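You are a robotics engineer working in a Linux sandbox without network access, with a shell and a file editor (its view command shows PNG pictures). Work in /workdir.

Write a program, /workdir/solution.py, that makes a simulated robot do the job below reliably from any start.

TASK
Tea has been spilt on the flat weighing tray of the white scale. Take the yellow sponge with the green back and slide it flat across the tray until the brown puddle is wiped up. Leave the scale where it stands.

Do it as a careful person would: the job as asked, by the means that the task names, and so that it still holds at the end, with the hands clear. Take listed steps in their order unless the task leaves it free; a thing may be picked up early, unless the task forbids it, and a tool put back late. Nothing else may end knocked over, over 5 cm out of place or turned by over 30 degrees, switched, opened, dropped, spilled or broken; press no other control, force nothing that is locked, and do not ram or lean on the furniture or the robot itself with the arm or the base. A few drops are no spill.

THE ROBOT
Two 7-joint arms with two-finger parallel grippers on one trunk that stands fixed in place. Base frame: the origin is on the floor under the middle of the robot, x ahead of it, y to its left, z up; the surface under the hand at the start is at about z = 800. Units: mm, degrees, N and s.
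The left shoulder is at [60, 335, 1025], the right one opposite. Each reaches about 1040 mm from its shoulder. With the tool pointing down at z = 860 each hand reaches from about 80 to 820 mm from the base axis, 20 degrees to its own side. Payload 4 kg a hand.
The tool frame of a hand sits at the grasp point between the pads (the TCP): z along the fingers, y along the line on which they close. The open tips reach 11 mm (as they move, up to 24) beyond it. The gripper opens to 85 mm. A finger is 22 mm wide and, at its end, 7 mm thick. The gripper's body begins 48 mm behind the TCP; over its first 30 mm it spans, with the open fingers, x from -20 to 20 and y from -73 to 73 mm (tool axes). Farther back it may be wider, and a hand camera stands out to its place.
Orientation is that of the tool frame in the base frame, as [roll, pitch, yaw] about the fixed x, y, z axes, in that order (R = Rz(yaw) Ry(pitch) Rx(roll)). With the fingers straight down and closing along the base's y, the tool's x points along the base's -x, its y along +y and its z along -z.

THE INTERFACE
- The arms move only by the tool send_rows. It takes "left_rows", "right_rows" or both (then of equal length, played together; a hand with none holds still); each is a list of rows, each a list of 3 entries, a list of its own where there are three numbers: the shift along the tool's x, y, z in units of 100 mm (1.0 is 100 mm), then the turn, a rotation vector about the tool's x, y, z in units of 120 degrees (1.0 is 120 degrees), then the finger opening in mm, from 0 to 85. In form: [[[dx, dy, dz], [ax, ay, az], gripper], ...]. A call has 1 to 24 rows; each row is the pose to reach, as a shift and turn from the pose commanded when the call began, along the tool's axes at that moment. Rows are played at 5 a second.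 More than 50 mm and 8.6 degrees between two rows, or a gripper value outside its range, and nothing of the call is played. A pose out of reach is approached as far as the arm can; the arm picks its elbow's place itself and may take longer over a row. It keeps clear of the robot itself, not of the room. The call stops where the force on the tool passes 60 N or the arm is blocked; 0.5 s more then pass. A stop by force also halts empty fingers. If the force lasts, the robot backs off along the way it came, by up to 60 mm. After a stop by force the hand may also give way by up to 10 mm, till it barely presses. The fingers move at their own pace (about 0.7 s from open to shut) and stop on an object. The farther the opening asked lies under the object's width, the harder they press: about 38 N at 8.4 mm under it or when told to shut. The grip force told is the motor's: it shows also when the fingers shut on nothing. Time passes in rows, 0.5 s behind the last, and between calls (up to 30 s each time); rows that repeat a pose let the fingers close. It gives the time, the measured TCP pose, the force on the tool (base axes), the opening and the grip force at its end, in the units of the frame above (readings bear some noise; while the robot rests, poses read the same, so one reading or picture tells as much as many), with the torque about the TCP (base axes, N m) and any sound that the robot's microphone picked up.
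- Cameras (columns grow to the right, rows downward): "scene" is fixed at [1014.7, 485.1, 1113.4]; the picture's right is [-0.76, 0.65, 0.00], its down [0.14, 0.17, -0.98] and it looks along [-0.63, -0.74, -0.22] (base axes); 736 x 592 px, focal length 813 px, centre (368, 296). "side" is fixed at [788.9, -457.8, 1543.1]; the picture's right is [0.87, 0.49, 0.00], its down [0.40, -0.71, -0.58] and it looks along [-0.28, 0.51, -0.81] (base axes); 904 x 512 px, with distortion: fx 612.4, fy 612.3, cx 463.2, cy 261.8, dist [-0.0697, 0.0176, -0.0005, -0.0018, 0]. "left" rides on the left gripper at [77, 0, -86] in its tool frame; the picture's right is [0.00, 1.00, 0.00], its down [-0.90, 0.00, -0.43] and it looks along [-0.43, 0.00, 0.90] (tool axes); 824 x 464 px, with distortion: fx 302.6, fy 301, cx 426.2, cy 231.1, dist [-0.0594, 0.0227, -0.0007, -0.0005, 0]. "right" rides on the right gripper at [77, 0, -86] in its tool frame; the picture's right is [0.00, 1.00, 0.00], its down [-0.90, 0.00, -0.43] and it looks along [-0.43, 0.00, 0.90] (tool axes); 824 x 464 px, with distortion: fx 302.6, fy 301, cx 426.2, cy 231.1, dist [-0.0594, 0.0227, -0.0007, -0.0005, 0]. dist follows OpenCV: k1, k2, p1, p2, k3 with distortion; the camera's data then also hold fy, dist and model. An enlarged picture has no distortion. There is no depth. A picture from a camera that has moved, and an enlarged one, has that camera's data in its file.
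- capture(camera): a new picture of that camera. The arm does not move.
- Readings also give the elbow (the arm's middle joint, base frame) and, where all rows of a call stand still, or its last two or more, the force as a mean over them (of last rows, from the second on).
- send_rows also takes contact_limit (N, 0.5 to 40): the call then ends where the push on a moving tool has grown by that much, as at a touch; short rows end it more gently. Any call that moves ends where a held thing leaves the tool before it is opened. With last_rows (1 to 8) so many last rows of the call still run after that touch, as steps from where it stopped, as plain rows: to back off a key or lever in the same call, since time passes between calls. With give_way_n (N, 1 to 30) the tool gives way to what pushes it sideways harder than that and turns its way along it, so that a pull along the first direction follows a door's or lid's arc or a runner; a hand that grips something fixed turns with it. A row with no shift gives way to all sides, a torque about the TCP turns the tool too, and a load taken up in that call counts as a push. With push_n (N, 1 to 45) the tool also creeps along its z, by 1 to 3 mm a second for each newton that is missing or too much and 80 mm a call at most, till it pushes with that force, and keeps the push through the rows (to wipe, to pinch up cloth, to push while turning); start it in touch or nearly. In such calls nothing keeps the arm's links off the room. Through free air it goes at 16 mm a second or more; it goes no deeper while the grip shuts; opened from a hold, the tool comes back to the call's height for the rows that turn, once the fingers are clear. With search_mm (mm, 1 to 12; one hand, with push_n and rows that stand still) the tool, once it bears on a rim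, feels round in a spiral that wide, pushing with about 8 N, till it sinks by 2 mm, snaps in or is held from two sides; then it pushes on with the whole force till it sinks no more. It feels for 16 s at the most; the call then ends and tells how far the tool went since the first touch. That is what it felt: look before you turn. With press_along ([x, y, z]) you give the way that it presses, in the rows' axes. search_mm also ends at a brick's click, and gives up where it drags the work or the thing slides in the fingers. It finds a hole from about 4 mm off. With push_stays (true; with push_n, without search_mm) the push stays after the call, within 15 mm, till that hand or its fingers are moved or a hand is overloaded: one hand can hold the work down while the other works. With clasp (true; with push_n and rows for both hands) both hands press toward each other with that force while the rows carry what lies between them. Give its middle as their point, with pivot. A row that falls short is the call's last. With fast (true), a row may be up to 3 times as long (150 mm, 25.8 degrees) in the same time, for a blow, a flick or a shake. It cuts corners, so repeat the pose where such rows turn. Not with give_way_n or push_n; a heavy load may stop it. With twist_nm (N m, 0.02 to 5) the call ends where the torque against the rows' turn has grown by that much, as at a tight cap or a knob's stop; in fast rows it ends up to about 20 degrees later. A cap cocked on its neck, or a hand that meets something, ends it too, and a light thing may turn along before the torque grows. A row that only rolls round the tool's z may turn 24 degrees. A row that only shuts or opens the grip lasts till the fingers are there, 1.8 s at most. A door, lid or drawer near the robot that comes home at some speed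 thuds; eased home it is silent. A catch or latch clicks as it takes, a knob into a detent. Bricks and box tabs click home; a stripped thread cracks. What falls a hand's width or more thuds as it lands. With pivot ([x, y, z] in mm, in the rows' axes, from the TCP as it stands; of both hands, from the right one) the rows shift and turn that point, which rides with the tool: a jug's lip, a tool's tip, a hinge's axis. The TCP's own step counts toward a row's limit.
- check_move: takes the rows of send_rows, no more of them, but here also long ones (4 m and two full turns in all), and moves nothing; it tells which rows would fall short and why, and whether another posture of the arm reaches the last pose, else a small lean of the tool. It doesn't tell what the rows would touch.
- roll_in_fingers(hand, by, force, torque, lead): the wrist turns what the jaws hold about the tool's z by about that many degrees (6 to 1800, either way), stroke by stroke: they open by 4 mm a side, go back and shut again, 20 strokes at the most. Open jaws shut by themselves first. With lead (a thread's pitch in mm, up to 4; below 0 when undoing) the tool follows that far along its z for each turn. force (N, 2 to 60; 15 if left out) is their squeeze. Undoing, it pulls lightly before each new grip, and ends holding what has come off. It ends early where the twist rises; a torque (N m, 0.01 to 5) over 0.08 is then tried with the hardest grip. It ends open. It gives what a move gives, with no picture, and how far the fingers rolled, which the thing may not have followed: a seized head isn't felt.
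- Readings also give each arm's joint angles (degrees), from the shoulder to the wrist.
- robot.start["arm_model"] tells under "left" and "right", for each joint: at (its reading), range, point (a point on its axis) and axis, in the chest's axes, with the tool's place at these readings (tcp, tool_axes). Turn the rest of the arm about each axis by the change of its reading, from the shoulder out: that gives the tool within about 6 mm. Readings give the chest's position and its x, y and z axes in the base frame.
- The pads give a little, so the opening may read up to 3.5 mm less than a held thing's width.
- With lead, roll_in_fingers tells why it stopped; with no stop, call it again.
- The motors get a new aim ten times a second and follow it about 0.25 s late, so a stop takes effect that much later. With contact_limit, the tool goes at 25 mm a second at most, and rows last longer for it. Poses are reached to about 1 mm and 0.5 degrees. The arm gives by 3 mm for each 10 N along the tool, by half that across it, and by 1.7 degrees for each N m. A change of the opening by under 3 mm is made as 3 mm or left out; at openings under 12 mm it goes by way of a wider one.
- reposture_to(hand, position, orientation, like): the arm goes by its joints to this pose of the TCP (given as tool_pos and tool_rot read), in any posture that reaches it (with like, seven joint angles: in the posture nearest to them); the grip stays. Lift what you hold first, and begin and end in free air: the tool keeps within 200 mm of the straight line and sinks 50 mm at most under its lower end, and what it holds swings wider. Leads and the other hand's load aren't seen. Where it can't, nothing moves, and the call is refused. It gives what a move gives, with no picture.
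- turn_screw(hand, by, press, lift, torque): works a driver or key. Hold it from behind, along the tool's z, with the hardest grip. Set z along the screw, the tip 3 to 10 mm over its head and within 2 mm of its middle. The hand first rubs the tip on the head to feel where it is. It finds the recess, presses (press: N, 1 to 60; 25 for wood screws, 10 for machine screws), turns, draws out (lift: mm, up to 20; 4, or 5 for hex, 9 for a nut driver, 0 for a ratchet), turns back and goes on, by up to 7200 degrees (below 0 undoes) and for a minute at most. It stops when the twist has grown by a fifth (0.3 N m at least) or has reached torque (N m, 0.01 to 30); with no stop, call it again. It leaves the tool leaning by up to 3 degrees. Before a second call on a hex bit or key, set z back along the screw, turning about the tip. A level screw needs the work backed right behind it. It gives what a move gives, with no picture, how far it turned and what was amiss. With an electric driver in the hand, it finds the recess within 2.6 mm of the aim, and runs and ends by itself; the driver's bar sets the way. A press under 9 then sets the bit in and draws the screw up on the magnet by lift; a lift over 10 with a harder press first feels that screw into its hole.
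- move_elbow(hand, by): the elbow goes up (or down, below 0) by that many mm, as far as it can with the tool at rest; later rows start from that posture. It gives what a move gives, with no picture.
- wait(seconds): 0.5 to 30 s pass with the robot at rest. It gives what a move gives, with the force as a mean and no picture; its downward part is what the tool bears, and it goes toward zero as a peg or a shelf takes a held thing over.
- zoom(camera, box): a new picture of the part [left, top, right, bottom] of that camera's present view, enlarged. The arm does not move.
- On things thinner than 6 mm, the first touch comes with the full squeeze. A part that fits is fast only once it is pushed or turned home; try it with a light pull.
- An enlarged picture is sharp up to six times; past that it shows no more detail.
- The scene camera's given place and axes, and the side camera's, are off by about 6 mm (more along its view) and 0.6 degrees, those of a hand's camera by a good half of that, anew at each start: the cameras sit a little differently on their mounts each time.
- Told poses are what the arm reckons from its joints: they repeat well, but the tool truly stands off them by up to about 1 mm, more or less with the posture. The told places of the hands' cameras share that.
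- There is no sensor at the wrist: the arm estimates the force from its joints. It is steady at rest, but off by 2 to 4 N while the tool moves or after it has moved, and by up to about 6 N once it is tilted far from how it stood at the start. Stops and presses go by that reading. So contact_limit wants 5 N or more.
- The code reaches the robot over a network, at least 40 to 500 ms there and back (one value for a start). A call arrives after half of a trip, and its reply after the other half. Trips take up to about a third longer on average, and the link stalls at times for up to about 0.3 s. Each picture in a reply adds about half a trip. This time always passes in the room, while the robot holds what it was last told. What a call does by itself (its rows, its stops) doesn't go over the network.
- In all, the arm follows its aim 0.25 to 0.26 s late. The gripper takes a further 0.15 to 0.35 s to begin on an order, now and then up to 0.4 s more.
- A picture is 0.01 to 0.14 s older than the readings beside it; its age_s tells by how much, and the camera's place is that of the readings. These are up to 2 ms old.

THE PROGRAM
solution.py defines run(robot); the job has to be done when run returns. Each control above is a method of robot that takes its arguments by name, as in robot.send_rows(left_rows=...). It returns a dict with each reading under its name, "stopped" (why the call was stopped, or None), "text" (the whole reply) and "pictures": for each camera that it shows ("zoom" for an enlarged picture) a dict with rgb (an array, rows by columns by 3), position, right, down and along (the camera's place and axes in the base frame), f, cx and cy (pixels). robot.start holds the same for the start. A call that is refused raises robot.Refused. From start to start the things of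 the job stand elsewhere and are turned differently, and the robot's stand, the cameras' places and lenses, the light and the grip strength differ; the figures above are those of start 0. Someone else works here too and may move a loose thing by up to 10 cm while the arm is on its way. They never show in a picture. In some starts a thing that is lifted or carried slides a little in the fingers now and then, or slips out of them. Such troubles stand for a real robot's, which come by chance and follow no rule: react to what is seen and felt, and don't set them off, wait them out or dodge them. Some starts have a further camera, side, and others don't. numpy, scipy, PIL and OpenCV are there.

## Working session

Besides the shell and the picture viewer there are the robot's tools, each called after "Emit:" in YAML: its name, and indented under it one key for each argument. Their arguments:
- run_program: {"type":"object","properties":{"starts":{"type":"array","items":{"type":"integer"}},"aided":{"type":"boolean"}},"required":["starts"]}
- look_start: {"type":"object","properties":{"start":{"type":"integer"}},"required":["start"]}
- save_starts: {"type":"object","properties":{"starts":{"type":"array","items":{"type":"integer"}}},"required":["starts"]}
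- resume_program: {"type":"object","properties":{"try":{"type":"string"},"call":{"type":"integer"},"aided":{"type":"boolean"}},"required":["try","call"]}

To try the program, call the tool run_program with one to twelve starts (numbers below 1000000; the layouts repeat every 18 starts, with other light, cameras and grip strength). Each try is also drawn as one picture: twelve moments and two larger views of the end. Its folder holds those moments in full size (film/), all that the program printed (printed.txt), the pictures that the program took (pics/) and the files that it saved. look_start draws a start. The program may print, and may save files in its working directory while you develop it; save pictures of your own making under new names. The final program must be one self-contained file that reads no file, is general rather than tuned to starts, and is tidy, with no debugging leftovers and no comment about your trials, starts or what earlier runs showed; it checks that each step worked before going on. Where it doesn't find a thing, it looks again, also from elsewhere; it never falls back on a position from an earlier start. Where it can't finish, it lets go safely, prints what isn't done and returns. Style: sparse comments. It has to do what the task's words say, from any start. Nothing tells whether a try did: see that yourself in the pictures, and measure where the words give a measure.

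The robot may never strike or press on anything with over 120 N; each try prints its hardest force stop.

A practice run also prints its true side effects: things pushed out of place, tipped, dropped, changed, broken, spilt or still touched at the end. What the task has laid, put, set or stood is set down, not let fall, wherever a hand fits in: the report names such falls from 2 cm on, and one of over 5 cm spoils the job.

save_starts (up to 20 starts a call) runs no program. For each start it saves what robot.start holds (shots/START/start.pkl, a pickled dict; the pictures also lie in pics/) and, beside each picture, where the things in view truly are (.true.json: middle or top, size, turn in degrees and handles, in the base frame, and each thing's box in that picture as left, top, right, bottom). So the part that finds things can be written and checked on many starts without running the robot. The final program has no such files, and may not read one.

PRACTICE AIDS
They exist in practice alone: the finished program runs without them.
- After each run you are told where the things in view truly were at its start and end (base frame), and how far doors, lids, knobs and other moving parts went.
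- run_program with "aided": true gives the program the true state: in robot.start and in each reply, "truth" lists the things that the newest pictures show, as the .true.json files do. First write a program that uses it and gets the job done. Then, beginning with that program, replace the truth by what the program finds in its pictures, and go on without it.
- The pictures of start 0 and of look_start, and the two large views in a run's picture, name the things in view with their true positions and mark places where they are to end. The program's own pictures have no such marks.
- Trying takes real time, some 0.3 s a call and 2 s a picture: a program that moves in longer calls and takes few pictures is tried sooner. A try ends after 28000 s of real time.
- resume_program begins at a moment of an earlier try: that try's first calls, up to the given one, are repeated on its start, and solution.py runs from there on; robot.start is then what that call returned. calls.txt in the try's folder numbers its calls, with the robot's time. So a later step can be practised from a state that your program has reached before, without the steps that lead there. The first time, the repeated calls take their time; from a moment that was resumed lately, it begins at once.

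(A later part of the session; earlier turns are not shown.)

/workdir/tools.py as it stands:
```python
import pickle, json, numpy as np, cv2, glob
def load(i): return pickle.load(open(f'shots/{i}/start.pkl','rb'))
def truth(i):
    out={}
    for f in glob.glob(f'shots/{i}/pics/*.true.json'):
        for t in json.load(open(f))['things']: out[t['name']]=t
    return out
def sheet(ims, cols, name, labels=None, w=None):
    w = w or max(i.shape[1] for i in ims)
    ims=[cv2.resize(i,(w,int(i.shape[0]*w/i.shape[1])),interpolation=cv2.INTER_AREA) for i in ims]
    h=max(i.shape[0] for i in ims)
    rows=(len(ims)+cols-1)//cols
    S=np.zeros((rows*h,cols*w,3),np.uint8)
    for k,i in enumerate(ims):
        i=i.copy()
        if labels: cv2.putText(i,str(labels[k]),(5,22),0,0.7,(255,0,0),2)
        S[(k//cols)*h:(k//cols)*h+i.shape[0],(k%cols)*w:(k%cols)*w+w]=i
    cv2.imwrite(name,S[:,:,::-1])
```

View /workdir/viz/scene_a.png

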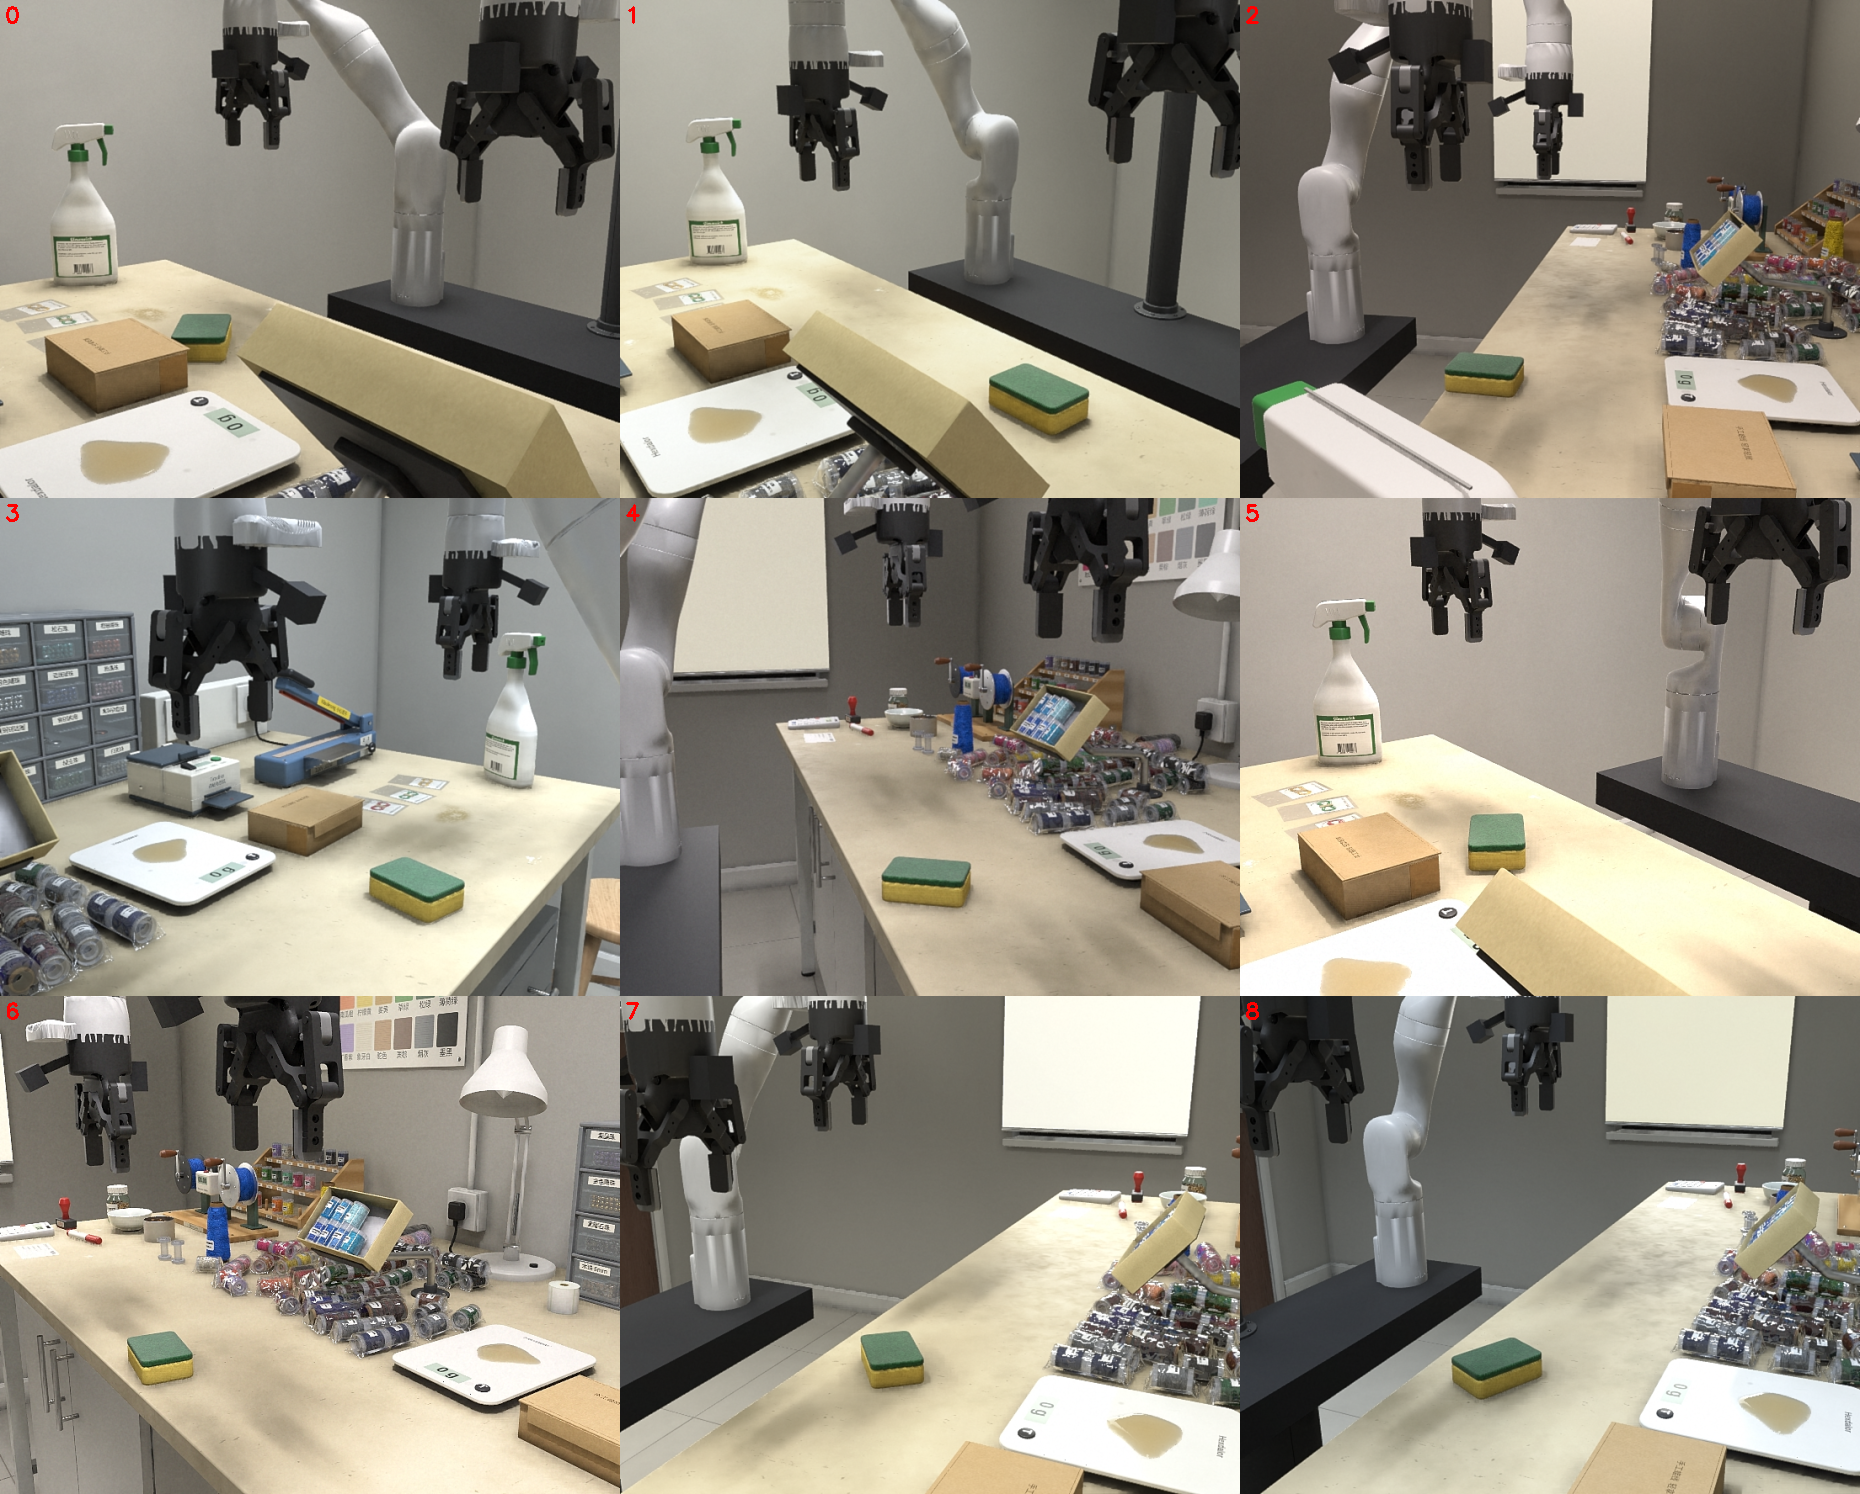

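View /workdir/viz/right.png

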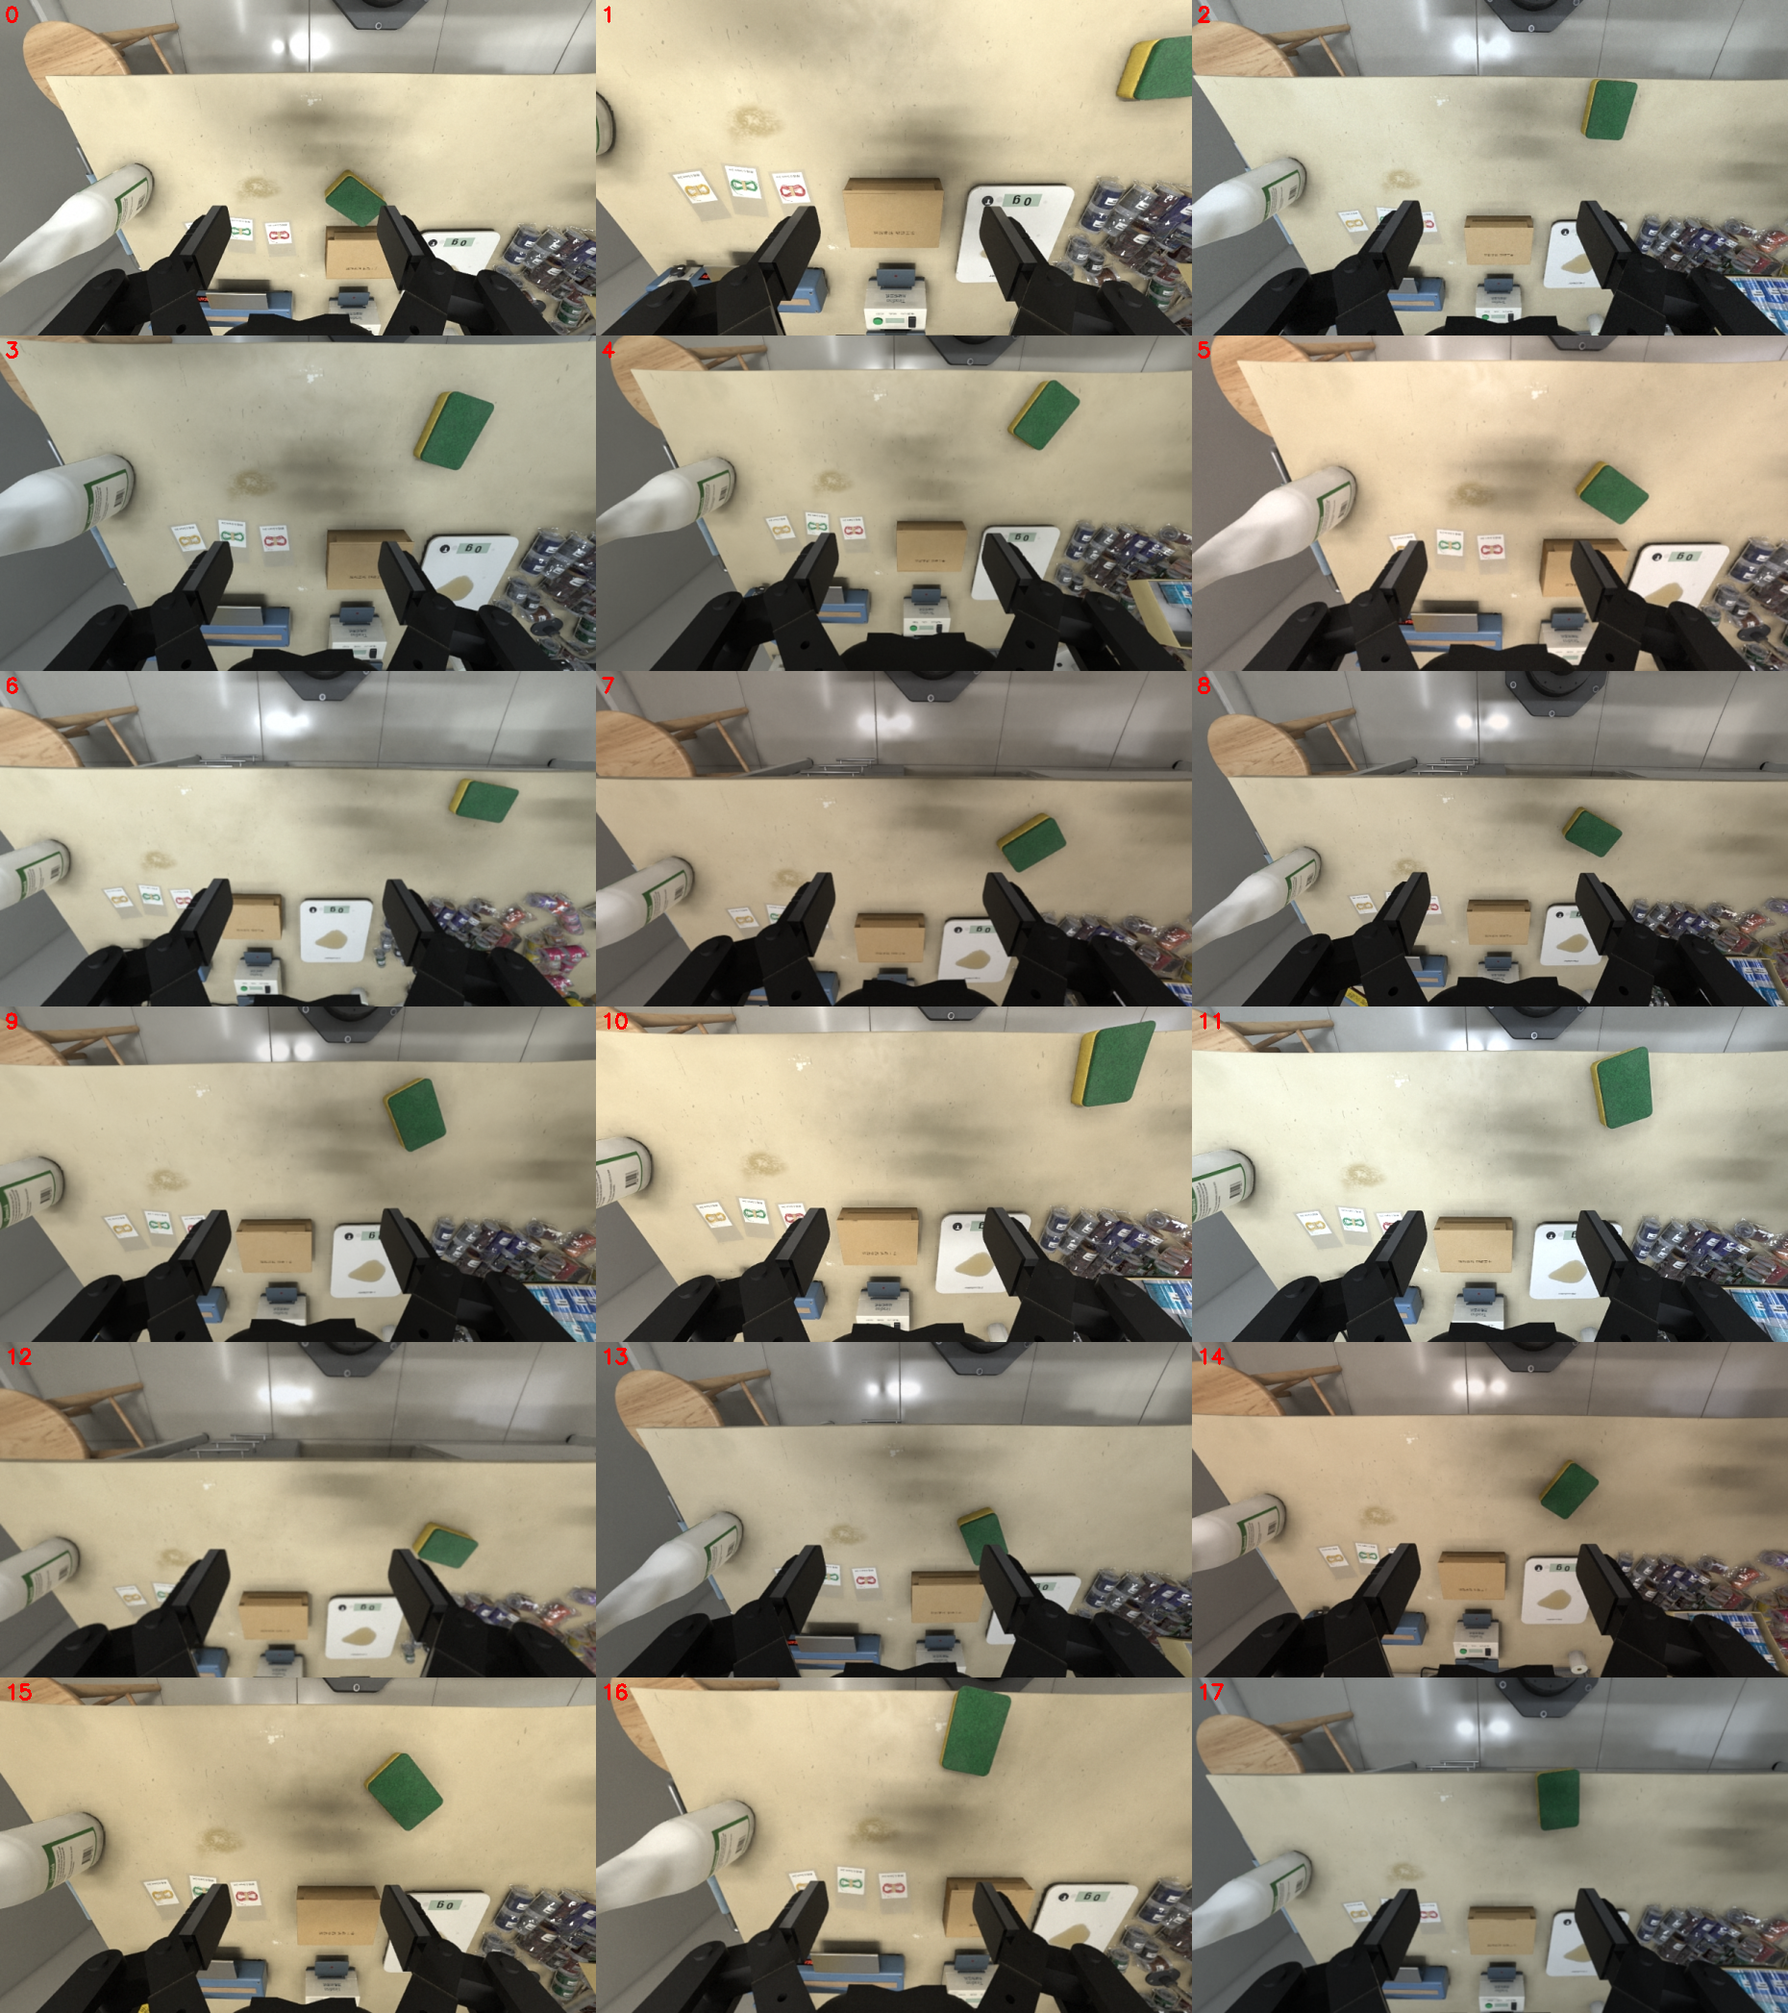

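```bash
cd /workdir; python3 -c "
from tools import *
for i in range(18):
    t=truth(i)
    print(i)
    for n in ['bench scale','bench scale tare button','kraft sample tray','kraft mailing box','spray bottle']:
        if n in t: print('   ',{k:v for k,v in t[n].items() if k!='box'})
sheet([load(i)['pictures']['side']['rgb'] for i in range(18)],3,'viz/side.png',range(18),w=620)
" | cut -c1-260
```

```text
0
    {'name': 'kraft sample tray', 'centre': [770.0, 280.0, 944.0], 'size': [173.0, 105.0, 38.0], 'yaw': -90.0, 'tilt': 50, 'foot_top_z': [892.0, 997.0]}
1
    {'name': 'bench scale tare button', 'centre': [644.0, -5.0, 819.0], 'handles': [[644.0, -5.0, 821.0]], 'moves': 'slides', 'axis': [0.0, 0.0, -1.0], 'now': -0.0, 'shut_open': [0.0, 2.0]}
    {'name': 'kraft sample tray', 'centre': [720.0, 330.0, 944.0], 'size': [173.0, 105.0, 38.0], 'yaw': -90.0, 'tilt': 50, 'foot_top_z': [892.0, 997.0]}
    {'name': 'kraft mailing box', 'centre': [665.0, -150.0, 821.0], 'size': [140.0, 104.0, 42.0], 'yaw': -90.0, 'tilt': 0, 'foot_top_z': [800.0, 842.0]}
2
    {'name': 'kraft sample tray', 'centre': [770.0, 330.0, 944.0], 'size': [173.0, 105.0, 38.0], 'yaw': -90.0, 'tilt': 50, 'foot_top_z': [892.0, 997.0]}
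3
    {'name': 'bench scale tare button', 'centre': [644.0, -5.0, 819.0], 'handles': [[644.0, -5.0, 821.0]], 'moves': 'slides', 'axis': [0.0, 0.0, -1.0], 'now': -0.0, 'shut_open': [0.0, 2.0]}
    {'name': 'kraft sample tray', 'centre': [720.0, 330.0, 944.0], 'size': [173.0, 105.0, 38.0], 'yaw': -90.0, 'tilt': 50, 'foot_top_z': [892.0, 997.0]}
    {'name': 'kraft mailing box', 'centre': [665.0, -150.0, 821.0], 'size': [140.0, 104.0, 42.0], 'yaw': -90.0, 'tilt': 0, 'foot_top_z': [800.0, 842.0]}
4
    {'name': 'kraft sample tray', 'centre': [720.0, 230.0, 944.0], 'size': [173.0, 105.0, 38.0], 'yaw': -90.0, 'tilt': 50, 'foot_top_z': [892.0, 997.0]}
    {'name': 'kraft mailing box', 'centre': [665.0, -250.0, 821.0], 'size': [140.0, 104.0, 42.0], 'yaw': -90.0, 'tilt': 0, 'foot_top_z': [800.0, 842.0]}
5
    {'name': 'bench scale tare button', 'centre': [694.0, -55.0, 819.0], 'handles': [[694.0, -55.0, 821.0]], 'moves': 'slides', 'axis': [0.0, 0.0, -1.0], 'now': -0.0, 'shut_open': [0.0, 2.0]}
    {'name': 'kraft sample tray', 'centre': [770.0, 280.0, 944.0], 'size': [173.0, 105.0, 38.0], 'yaw': -90.0, 'tilt': 50, 'foot_top_z': [892.0, 997.0]}
    {'name': 'kraft mailing box', 'centre': [715.0, -200.0, 821.0], 'size': [140.0, 104.0, 42.0], 'yaw': -90.0, 'tilt': 0, 'foot_top_z': [800.0, 842.0]}
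    {'name': 'spray bottle', 'centre': [570.0, -625.0, 935.0], 'size': [111.0, 58.0, 270.0], 'yaw': -30.0, 'tilt': 0, 'foot_top_z': [800.0, 1070.0]}
6
    {'name': 'bench scale tare button', 'centre': [744.0, -55.0, 819.0], 'handles': [[744.0, -55.0, 821.0]], 'moves': 'slides', 'axis': [0.0, 0.0, -1.0], 'now': -0.0, 'shut_open': [0.0, 2.0]}
    {'name': 'kraft sample tray', 'centre': [820.0, 280.0, 944.0], 'size': [173.0, 105.0, 38.0], 'yaw': -90.0, 'tilt': 50, 'foot_top_z': [892.0, 997.0]}
7
    {'name': 'bench scale tare button', 'centre': [744.0, -5.0, 819.0], 'handles': [[744.0, -5.0, 821.0]], 'moves': 'slides', 'axis': [0.0, 0.0, -1.0], 'now': -0.0, 'shut_open': [0.0, 2.0]}
    {'name': 'kraft mailing box', 'centre': [765.0, -150.0, 821.0], 'size': [140.0, 104.0, 42.0], 'yaw': -90.0, 'tilt': 0, 'foot_top_z': [800.0, 842.0]}
8
    {'name': 'kraft sample tray', 'centre': [770.0, 230.0, 944.0], 'size': [173.0, 105.0, 38.0], 'yaw': -90.0, 'tilt': 50, 'foot_top_z': [892.0, 997.0]}
    {'name': 'kraft mailing box', 'centre': [715.0, -250.0, 821.0], 'size': [140.0, 104.0, 42.0], 'yaw': -90.0, 'tilt': 0, 'foot_top_z': [800.0, 842.0]}
9
    {'name': 'bench scale tare button', 'centre': [644.0, -105.0, 819.0], 'handles': [[644.0, -105.0, 821.0]], 'moves': 'slides', 'axis': [0.0, 0.0, -1.0], 'now': -0.0, 'shut_open': [0.0, 2.0]}
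    {'name': 'kraft sample tray', 'centre': [720.0, 230.0, 944.0], 'size': [173.0, 105.0, 38.0], 'yaw': -90.0, 'tilt': 50, 'foot_top_z': [892.0, 997.0]}
    {'name': 'kraft mailing box', 'centre': [665.0, -250.0, 821.0], 'size': [140.0, 104.0, 42.0], 'yaw': -90.0, 'tilt': 0, 'foot_top_z': [800.0, 842.0]}
10
    {'name': 'bench scale', 'centre': [780.0, -50.0, 809.0], 'size': [170.0, 220.0, 18.0], 'yaw': -90.0, 'tilt': 0, 'foot_top_z': [800.0, 818.0]}
    {'name': 'bench scale tare button', 'centre': [694.0, -105.0, 819.0], 'handles': [[694.0, -105.0, 821.0]], 'moves': 'slides', 'axis': [0.0, 0.0, -1.0], 'now': -0.0, 'shut_open': [0.0, 2.0]}
    {'name': 'kraft sample tray', 'centre': [770.0, 230.0, 944.0], 'size': [173.0, 105.0, 38.0], 'yaw': -90.0, 'tilt': 50, 'foot_top_z': [892.0, 997.0]}
    {'name': 'kraft mailing box', 'centre': [715.0, -250.0, 821.0], 'size': [140.0, 104.0, 42.0], 'yaw': -90.0, 'tilt': 0, 'foot_top_z': [800.0, 842.0]}
11
    {'name': 'bench scale tare button', 'centre': [644.0, -55.0, 819.0], 'handles': [[644.0, -55.0, 821.0]], 'moves': 'slides', 'axis': [0.0, 0.0, -1.0], 'now': -0.0, 'shut_open': [0.0, 2.0]}
    {'name': 'kraft sample tray', 'centre': [720.0, 280.0, 944.0], 'size': [173.0, 105.0, 38.0], 'yaw': -90.0, 'tilt': 50, 'foot_top_z': [892.0, 997.0]}
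    {'name': 'kraft mailing box', 'centre': [665.0, -200.0, 821.0], 'size': [140.0, 104.0, 42.0], 'yaw': -90.0, 'tilt': 0, 'foot_top_z': [800.0, 842.0]}
12
    {'name': 'kraft sample tray', 'centre': [820.0, 230.0, 944.0], 'size': [173.0, 105.0, 38.0], 'yaw': -90.0, 'tilt': 50, 'foot_top_z': [892.0, 997.0]}
13
    {'name': 'kraft sample tray', 'centre': [770.0, 230.0, 944.0], 'size': [173.0, 105.0, 38.0], 'yaw': -90.0, 'tilt': 50, 'foot_top_z': [892.0, 997.0]}
    {'name': 'kraft mailing box', 'centre': [715.0, -250.0, 821.0], 'size': [140.0, 104.0, 42.0], 'yaw': -90.0, 'tilt': 0, 'foot_top_z': [800.0, 842.0]}
14
    {'name': 'bench scale tare button', 'centre': [694.0, -55.0, 819.0], 'handles': [[694.0, -55.0, 821.0]], 'moves': 'slides', 'axis': [0.0, 0.0, -1.0], 'now': -0.0, 'shut_open': [0.0, 2.0]}
    {'name': 'kraft sample tray', 'centre': [770.0, 280.0, 944.0], 'size': [173.0, 105.0, 38.0], 'yaw': -90.0, 'tilt': 50, 'foot_top_z': [892.0, 997.0]}
    {'name': 'kraft mailing box', 'centre': [715.0, -200.0, 821.0], 'size': [140.0, 104.0, 42.0], 'yaw': -90.0, 'tilt': 0, 'foot_top_z': [800.0, 842.0]}
15
    {'name': 'bench scale tare button', 'centre': [694.0, -5.0, 819.0], 'handles': [[694.0, -5.0, 821.0]], 'moves': 'slides', 'axis': [0.0, 0.0, -1.0], 'now': -0.0, 'shut_open': [0.0, 2.0]}
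    {'name': 'kraft sample tray', 'centre': [770.0, 330.0, 944.0], 'size': [173.0, 105.0, 38.0], 'yaw': -90.0, 'tilt': 50, 'foot_top_z': [892.0, 997.0]}
    {'name': 'kraft mailing box', 'centre': [715.0, -150.0, 821.0], 'size': [140.0, 104.0, 42.0], 'yaw': -90.0, 'tilt': 0, 'foot_top_z': [800.0, 842.0]}
    {'name': 'spray bottle', 'centre': [570.0, -575.0, 935.0], 'size': [111.0, 58.0, 270.0], 'yaw': -30.0, 'tilt': 0, 'foot_top_z': [800.0, 1070.0]}
16
    {'name': 'bench scale tare button', 'centre': [644.0, -55.0, 819.0], 'handles': [[644.0, -55.0, 821.0]], 'moves': 'slides', 'axis': [0.0, 0.0, -1.0], 'now': -0.0, 'shut_open': [0.0, 2.0]}
    {'name': 'kraft sample tray', 'centre': [720.0, 280.0, 944.0], 'size': [173.0, 105.0, 38.0], 'yaw': -90.0, 'tilt': 50, 'foot_top_z': [892.0, 997.0]}
    {'name': 'kraft mailing box', 'centre': [665.0, -200.0, 821.0], 'size': [140.0, 104.0, 42.0], 'yaw': -90.0, 'tilt': 0, 'foot_top_z': [800.0, 842.0]}
    {'name': 'spray bottle', 'centre': [520.0, -625.0, 935.0], 'size': [111.0, 58.0, 270.0], 'yaw': -30.0, 'tilt': 0, 'foot_top_z': [800.0, 1070.0]}
17
    {'name': 'bench scale tare button', 'centre': [694.0, -55.0, 819.0], 'handles': [[694.0, -55.0, 821.0]], 'moves': 'slides', 'axis': [0.0, 0.0, -1.0], 'now': -0.0, 'shut_open': [0.0, 2.0]}
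    {'name': 'kraft sample tray', 'centre': [770.0, 280.0, 944.0], 'size': [173.0, 105.0, 38.0], 'yaw': -90.0, 'tilt': 50, 'foot_top_z': [892.0, 997.0]}
```

View /workdir/viz/side.png

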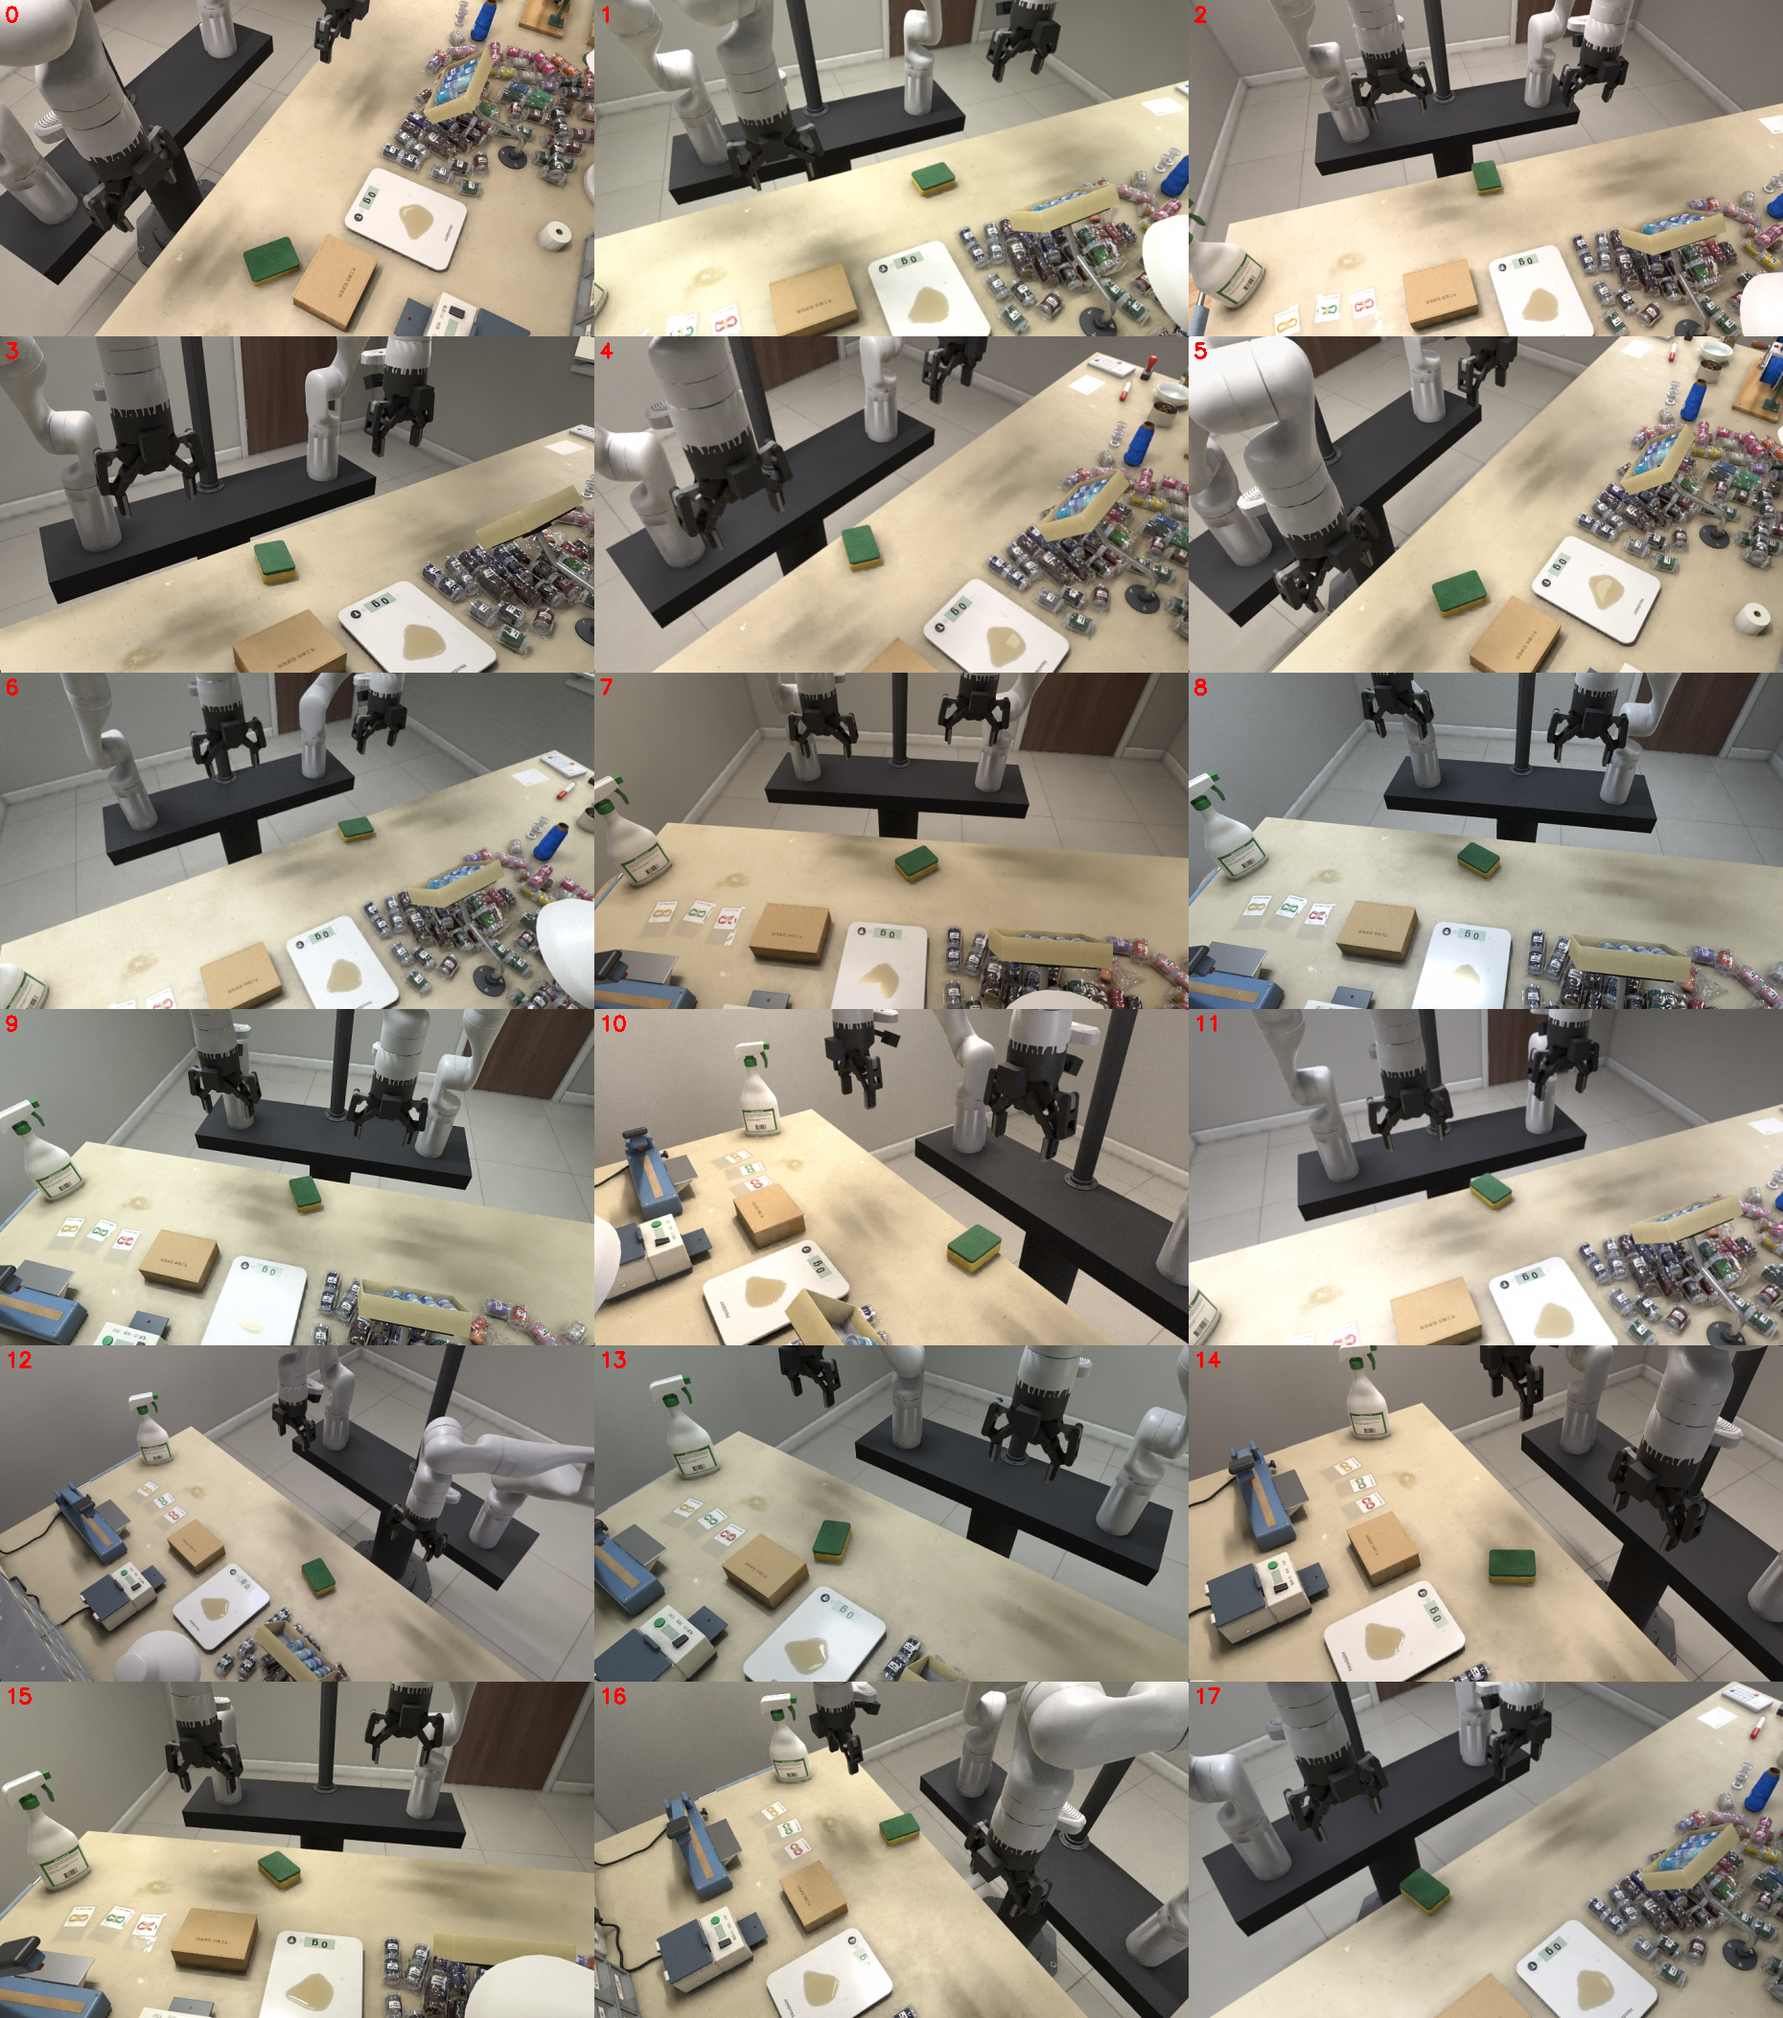

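```bash
cd /workdir; cat >> tools.py <<'EOF'
from scipy.spatial.transform import Rotation as Rot
def project(p,P):
    P=np.atleast_2d(P)-p['position']
    z=P@p['along']; x=P@p['right']/z; y=P@p['down']/z
    k1,k2,p1,p2,k3=p.get('dist',np.zeros(5)); r=x*x+y*y; g=1+k1*r+k2*r*r+k3*r**3
    xd=x*g+2*p1*x*y+p2*(r+2*x*x); yd=y*g+p1*(r+2*y*y)+2*p2*x*y
    return np.c_[xd*p['f']+p['cx'], yd*p.get('fy',p['f'])+p['cy']]
def fk(m,q):
    R=np.eye(3); t=np.zeros(3); pts=[]
    for a,pt,q0,qq in zip(m['axis'],m['point'],m['at'],q):
        pts.append(R@np.array(pt)+t)
        r=Rot.from_rotvec(np.array(a)/np.linalg.norm(a)*np.radians(qq-q0)).as_matrix()
        t=R@(np.array(pt)-r@np.array(pt))+t; R=R@r
    return R@np.array(m['tcp'])+t+[0,0,1024.8], R@np.array(m['tool_axes']).T, np.array(pts)+[0,0,1024.8]
def toolR(h,tilt):
    h,t=np.radians([h,tilt]); d=np.array([np.cos(h),np.sin(h),0]); u=np.array([0,0,1.])
    z=d*np.sin(t)-u*np.cos(t); x=d*np.cos(t)+u*np.sin(t)
    return np.c_[x,np.cross(z,x),z]
EOF
python3 -c "
from tools import *
# wrist distance from shoulder for tilt / heading
for tgt in [(750,0),(850,0),(850,55),(880,50)]:
  for tilt in [0,30,35,40,45,50]:
    out=[]
    for h in [0,10,20,30]:
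        R=toolR(h,tilt); w=np.array([*tgt,846])-309.5*R[:,2]
        out.append(round(np.linalg.norm(w-[60,-333,1025])))
    print(tgt,tilt,out)
# overlay a tool-frame grid on side-on views of the hand
ims=[]
for i,hand in [(2,'right'),(7,'left'),(14,'right'),(13,'right')]:
    s=load(i); p=s['pictures']['scene']; T=np.array(s[hand+'_tool_pos']); R=Rot.from_euler('xyz',s[hand+'_tool_rot'],degrees=True).as_matrix()
    k=3; im=cv2.resize(p['rgb'],None,fx=k,fy=k,interpolation=cv2.INTER_CUBIC)
    im=(255*(im/255.)**0.55).astype(np.uint8)
    for x in range(-100,101,20):
        a=project(p,[T+R@[x,0,20],T+R@[x,0,-220]])*k; cv2.line(im,tuple(a[0].astype(int)),tuple(a[1].astype(int)),(255,0,0) if x==0 else (0,255,0),1); cv2.putText(im,str(x),tuple(a[0].astype(int)+[-10,15]),0,.4,(0,0,255))
    for z in range(-220,21,20):
        a=project(p,[T+R@[-100,0,z],T+R@[100,0,z]])*k; cv2.line(im,tuple(a[0].astype(int)),tuple(a[1].astype(int)),(255,0,0) if z==0 else (0,255,0),1); cv2.putText(im,str(z),tuple(a[0].astype(int)),0,.4,(0,0,255))
    a=project(p,[T+R@[x,0,z] for x in(-120,120) for z in (40,-220)])*k
    x0,y0=np.maximum(a.min(0),0).astype(int); x1,y1=a.max(0).astype(int)
    ims.append(im[y0:y1,x0:x1])
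sheet(ims[:3],3,'viz/hand.png',w=600)
"
```

```text
(750, 0) 0 [777, 777, 777, 777]
(750, 0) 30 [637, 625, 619, 618]
(750, 0) 35 [616, 602, 594, 594]
(750, 0) 40 [596, 580, 572, 571]
(750, 0) 45 [578, 560, 550, 550]
(750, 0) 50 [563, 542, 531, 530]
(850, 0) 0 [867, 867, 867, 867]
(850, 0) 30 [723, 713, 708, 710]
(850, 0) 35 [701, 689, 684, 686]
(850, 0) 40 [681, 667, 661, 663]
(850, 0) 45 [662, 647, 640, 642]
(850, 0) 50 [646, 629, 621, 623]
(850, 55) 0 [890, 890, 890, 890]
(850, 55) 30 [750, 738, 732, 731]
(850, 55) 35 [729, 715, 708, 707]
(850, 55) 40 [709, 694, 685, 684]
(850, 55) 45 [692, 674, 664, 663]
(850, 55) 50 [676, 656, 645, 644]
(880, 50) 0 [914, 914, 914, 914]
(880, 50) 30 [773, 762, 756, 756]
(880, 50) 35 [752, 739, 732, 732]
(880, 50) 40 [732, 717, 709, 709]
(880, 50) 45 [714, 697, 688, 688]
(880, 50) 50 [698, 679, 669, 669]
```

View /workdir/viz/hand.png

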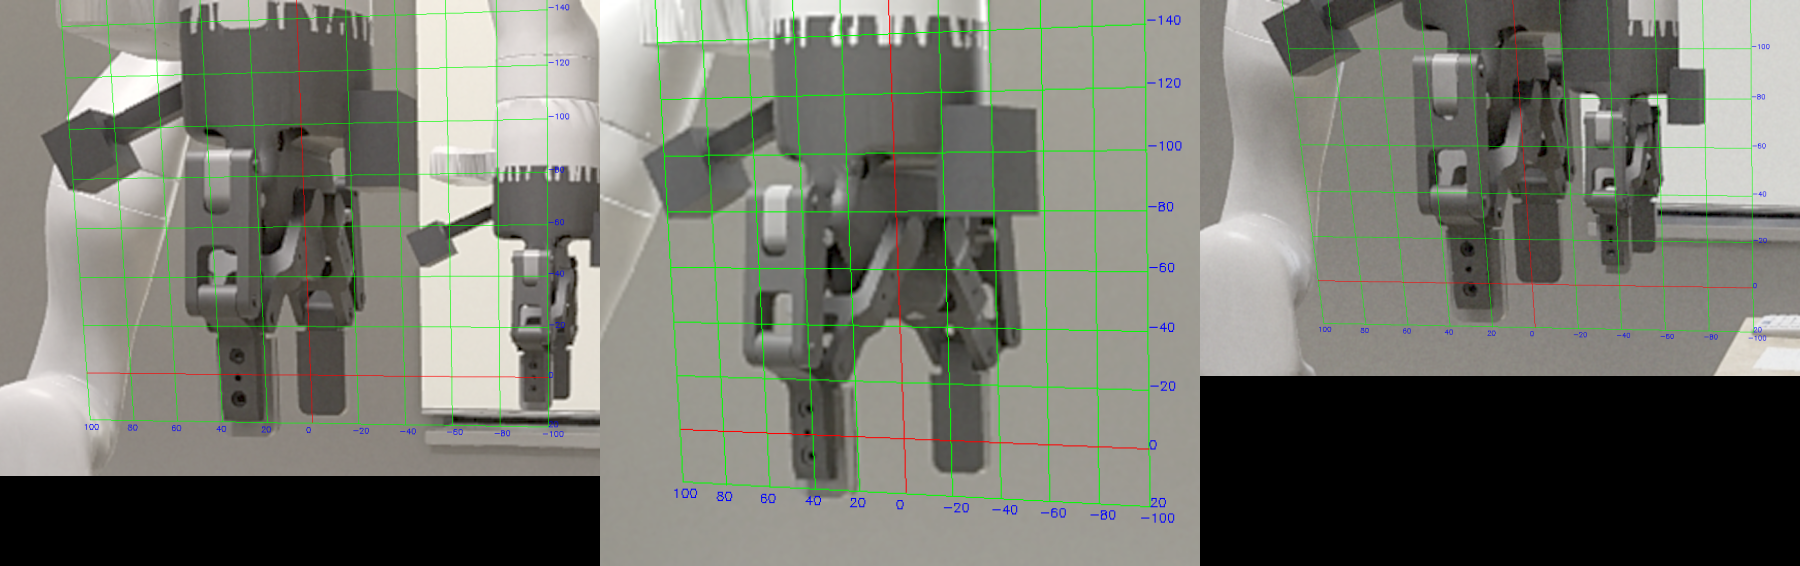

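```bash
cd /workdir; cat > lib_exp.py <<'EOF'
import numpy as np, cv2, pickle
from scipy.spatial.transform import Rotation as Rot
UP=np.array([0,0,1.])
def toolR(h,tilt):
    h,t=np.radians([h,tilt]); d=np.array([np.cos(h),np.sin(h),0])
    z=d*np.sin(t)-UP*np.cos(t); x=d*np.cos(t)+UP*np.sin(t)
    return np.c_[x,np.cross(z,x),z]
class Arm:
    def __init__(s,robot,hand):
        s.robot,s.hand=robot,hand; s.last=robot.start; s.grip=85.; s.h=180. if hand=='right' else -180.; s.t=0.; s.sync()
    def g(s,k): return np.array(s.last[s.hand+'_'+k])
    def sync(s):
        s.p=s.g('tool_pos'); s.R=Rot.from_euler('xyz',s.g('tool_rot'),degrees=True).as_matrix()
    def rows(s,poses):
        return [[(s.R.T@(p-s.p)/100).tolist(),(Rot.from_matrix(s.R.T@R).as_rotvec(degrees=True)/120).tolist(),float(s.grip)] for p,R in poses]
    def play(s,poses,tag='',**kw):
        s.last=s.robot.send_rows(**{s.hand+'_rows':s.rows(poses)},**kw)
        s.p,s.R=poses[-1]
        print(tag,'cmd',s.p.round(1),'pos',s.g('tool_pos'),'rot',s.g('tool_rot'),'F',s.g('contact_force'),'M',s.g('moment'),'w',s.g('width'),s.g('grip_force'),'j',s.g('joint angles').round(),s.last['stopped'],list(s.last.get('pictures',{})),'t',s.last['time_s'])
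        if s.last['stopped']: s.sync()
    def go(s,p,h=None,t=None,step=40,tag='',**kw):
        p=np.array(p,float); h=s.h if h is None else h; t=s.t if t is None else t
        n=int(max(1,np.ceil(max(np.linalg.norm(p-s.p)/step,np.hypot(h-s.h,t-s.t)/8))))
        poses=[(s.p+(p-s.p)*k/n,toolR(s.h+(h-s.h)*k/n,s.t+(t-s.t)*k/n)) for k in range(1,n+1)]
        for i in range(0,n,24):
            s.play(poses[i:i+24],tag,**kw)
            if s.last['stopped']: break
        s.h,s.t=h,t
    def fingers(s,w,n=4):
        s.grip=w; s.play([(s.p,s.R)]*n,'grip')
EOF
cat lib_exp.py > solution.py; cat >> solution.py <<'EOF'
def run(robot):
    T={t['name']:t for t in robot.start['truth']} if isinstance(robot.start['truth'],list) else {t['name']:t for t in robot.start['truth']['things']}
    sp=T['sponge']; c=np.array(sp['centre']); k=np.array(sp['corners'])[:,:2]
    e=max([k[1]-k[0],k[2]-k[1]],key=np.linalg.norm); a=(np.degrees(np.arctan2(e[1],e[0]))+90)%180-90
    sc=np.array(T['kraft sample tray']['centre'][:2])+[10,-280]
    print(c,a,sc)
    L,R=Arm(robot,'left'),Arm(robot,'right')
    L.go([380,380,1100])
    R.go([540,-100,1030],0,20)
    print(R.last['text'])
    R.go([sc[0]-180,sc[1],1000],0,40)
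    robot.capture(camera='right')
    R.go([c[0],c[1],920],a,40)
    robot.capture(camera='right')
    print(robot.check_move(right_rows=R.rows([(np.array([c[0],c[1],828]),toolR(a,40)),(np.array([950,0,828]),toolR(20,40))])))
    R.go([c[0],c[1],828],step=15,contact_limit=10)
    print(R.last['text'])
    for w in (60,55,50,45): R.fingers(w)
    robot.capture(camera='right')
    R.go([c[0],c[1],880],step=15)
    robot.capture(camera='right')
    robot.capture(camera='scene')
    R.go([sc[0]-200,sc[1],880],15)
    R.go([sc[0]+20,sc[1]-45,865],15)
    robot.capture(camera='right')
    for z in np.arange(852,837,-2.):
        R.go([sc[0]+20,sc[1]-45,z]); r=robot.wait(seconds=0.5); print('   mean',r['right_contact_force'])
    robot.capture(camera='right')
    robot.capture(camera='scene')
    R.go([sc[0]+20,sc[1]+45,841],step=8)
    robot.capture(camera='right')
    R.go([sc[0]+20,sc[1]+45,880],step=15)
    R.go([sc[0]-130,sc[1],920])
    robot.capture(camera='right')
    robot.capture(camera='scene')
EOF
```

```text
(no output)
```

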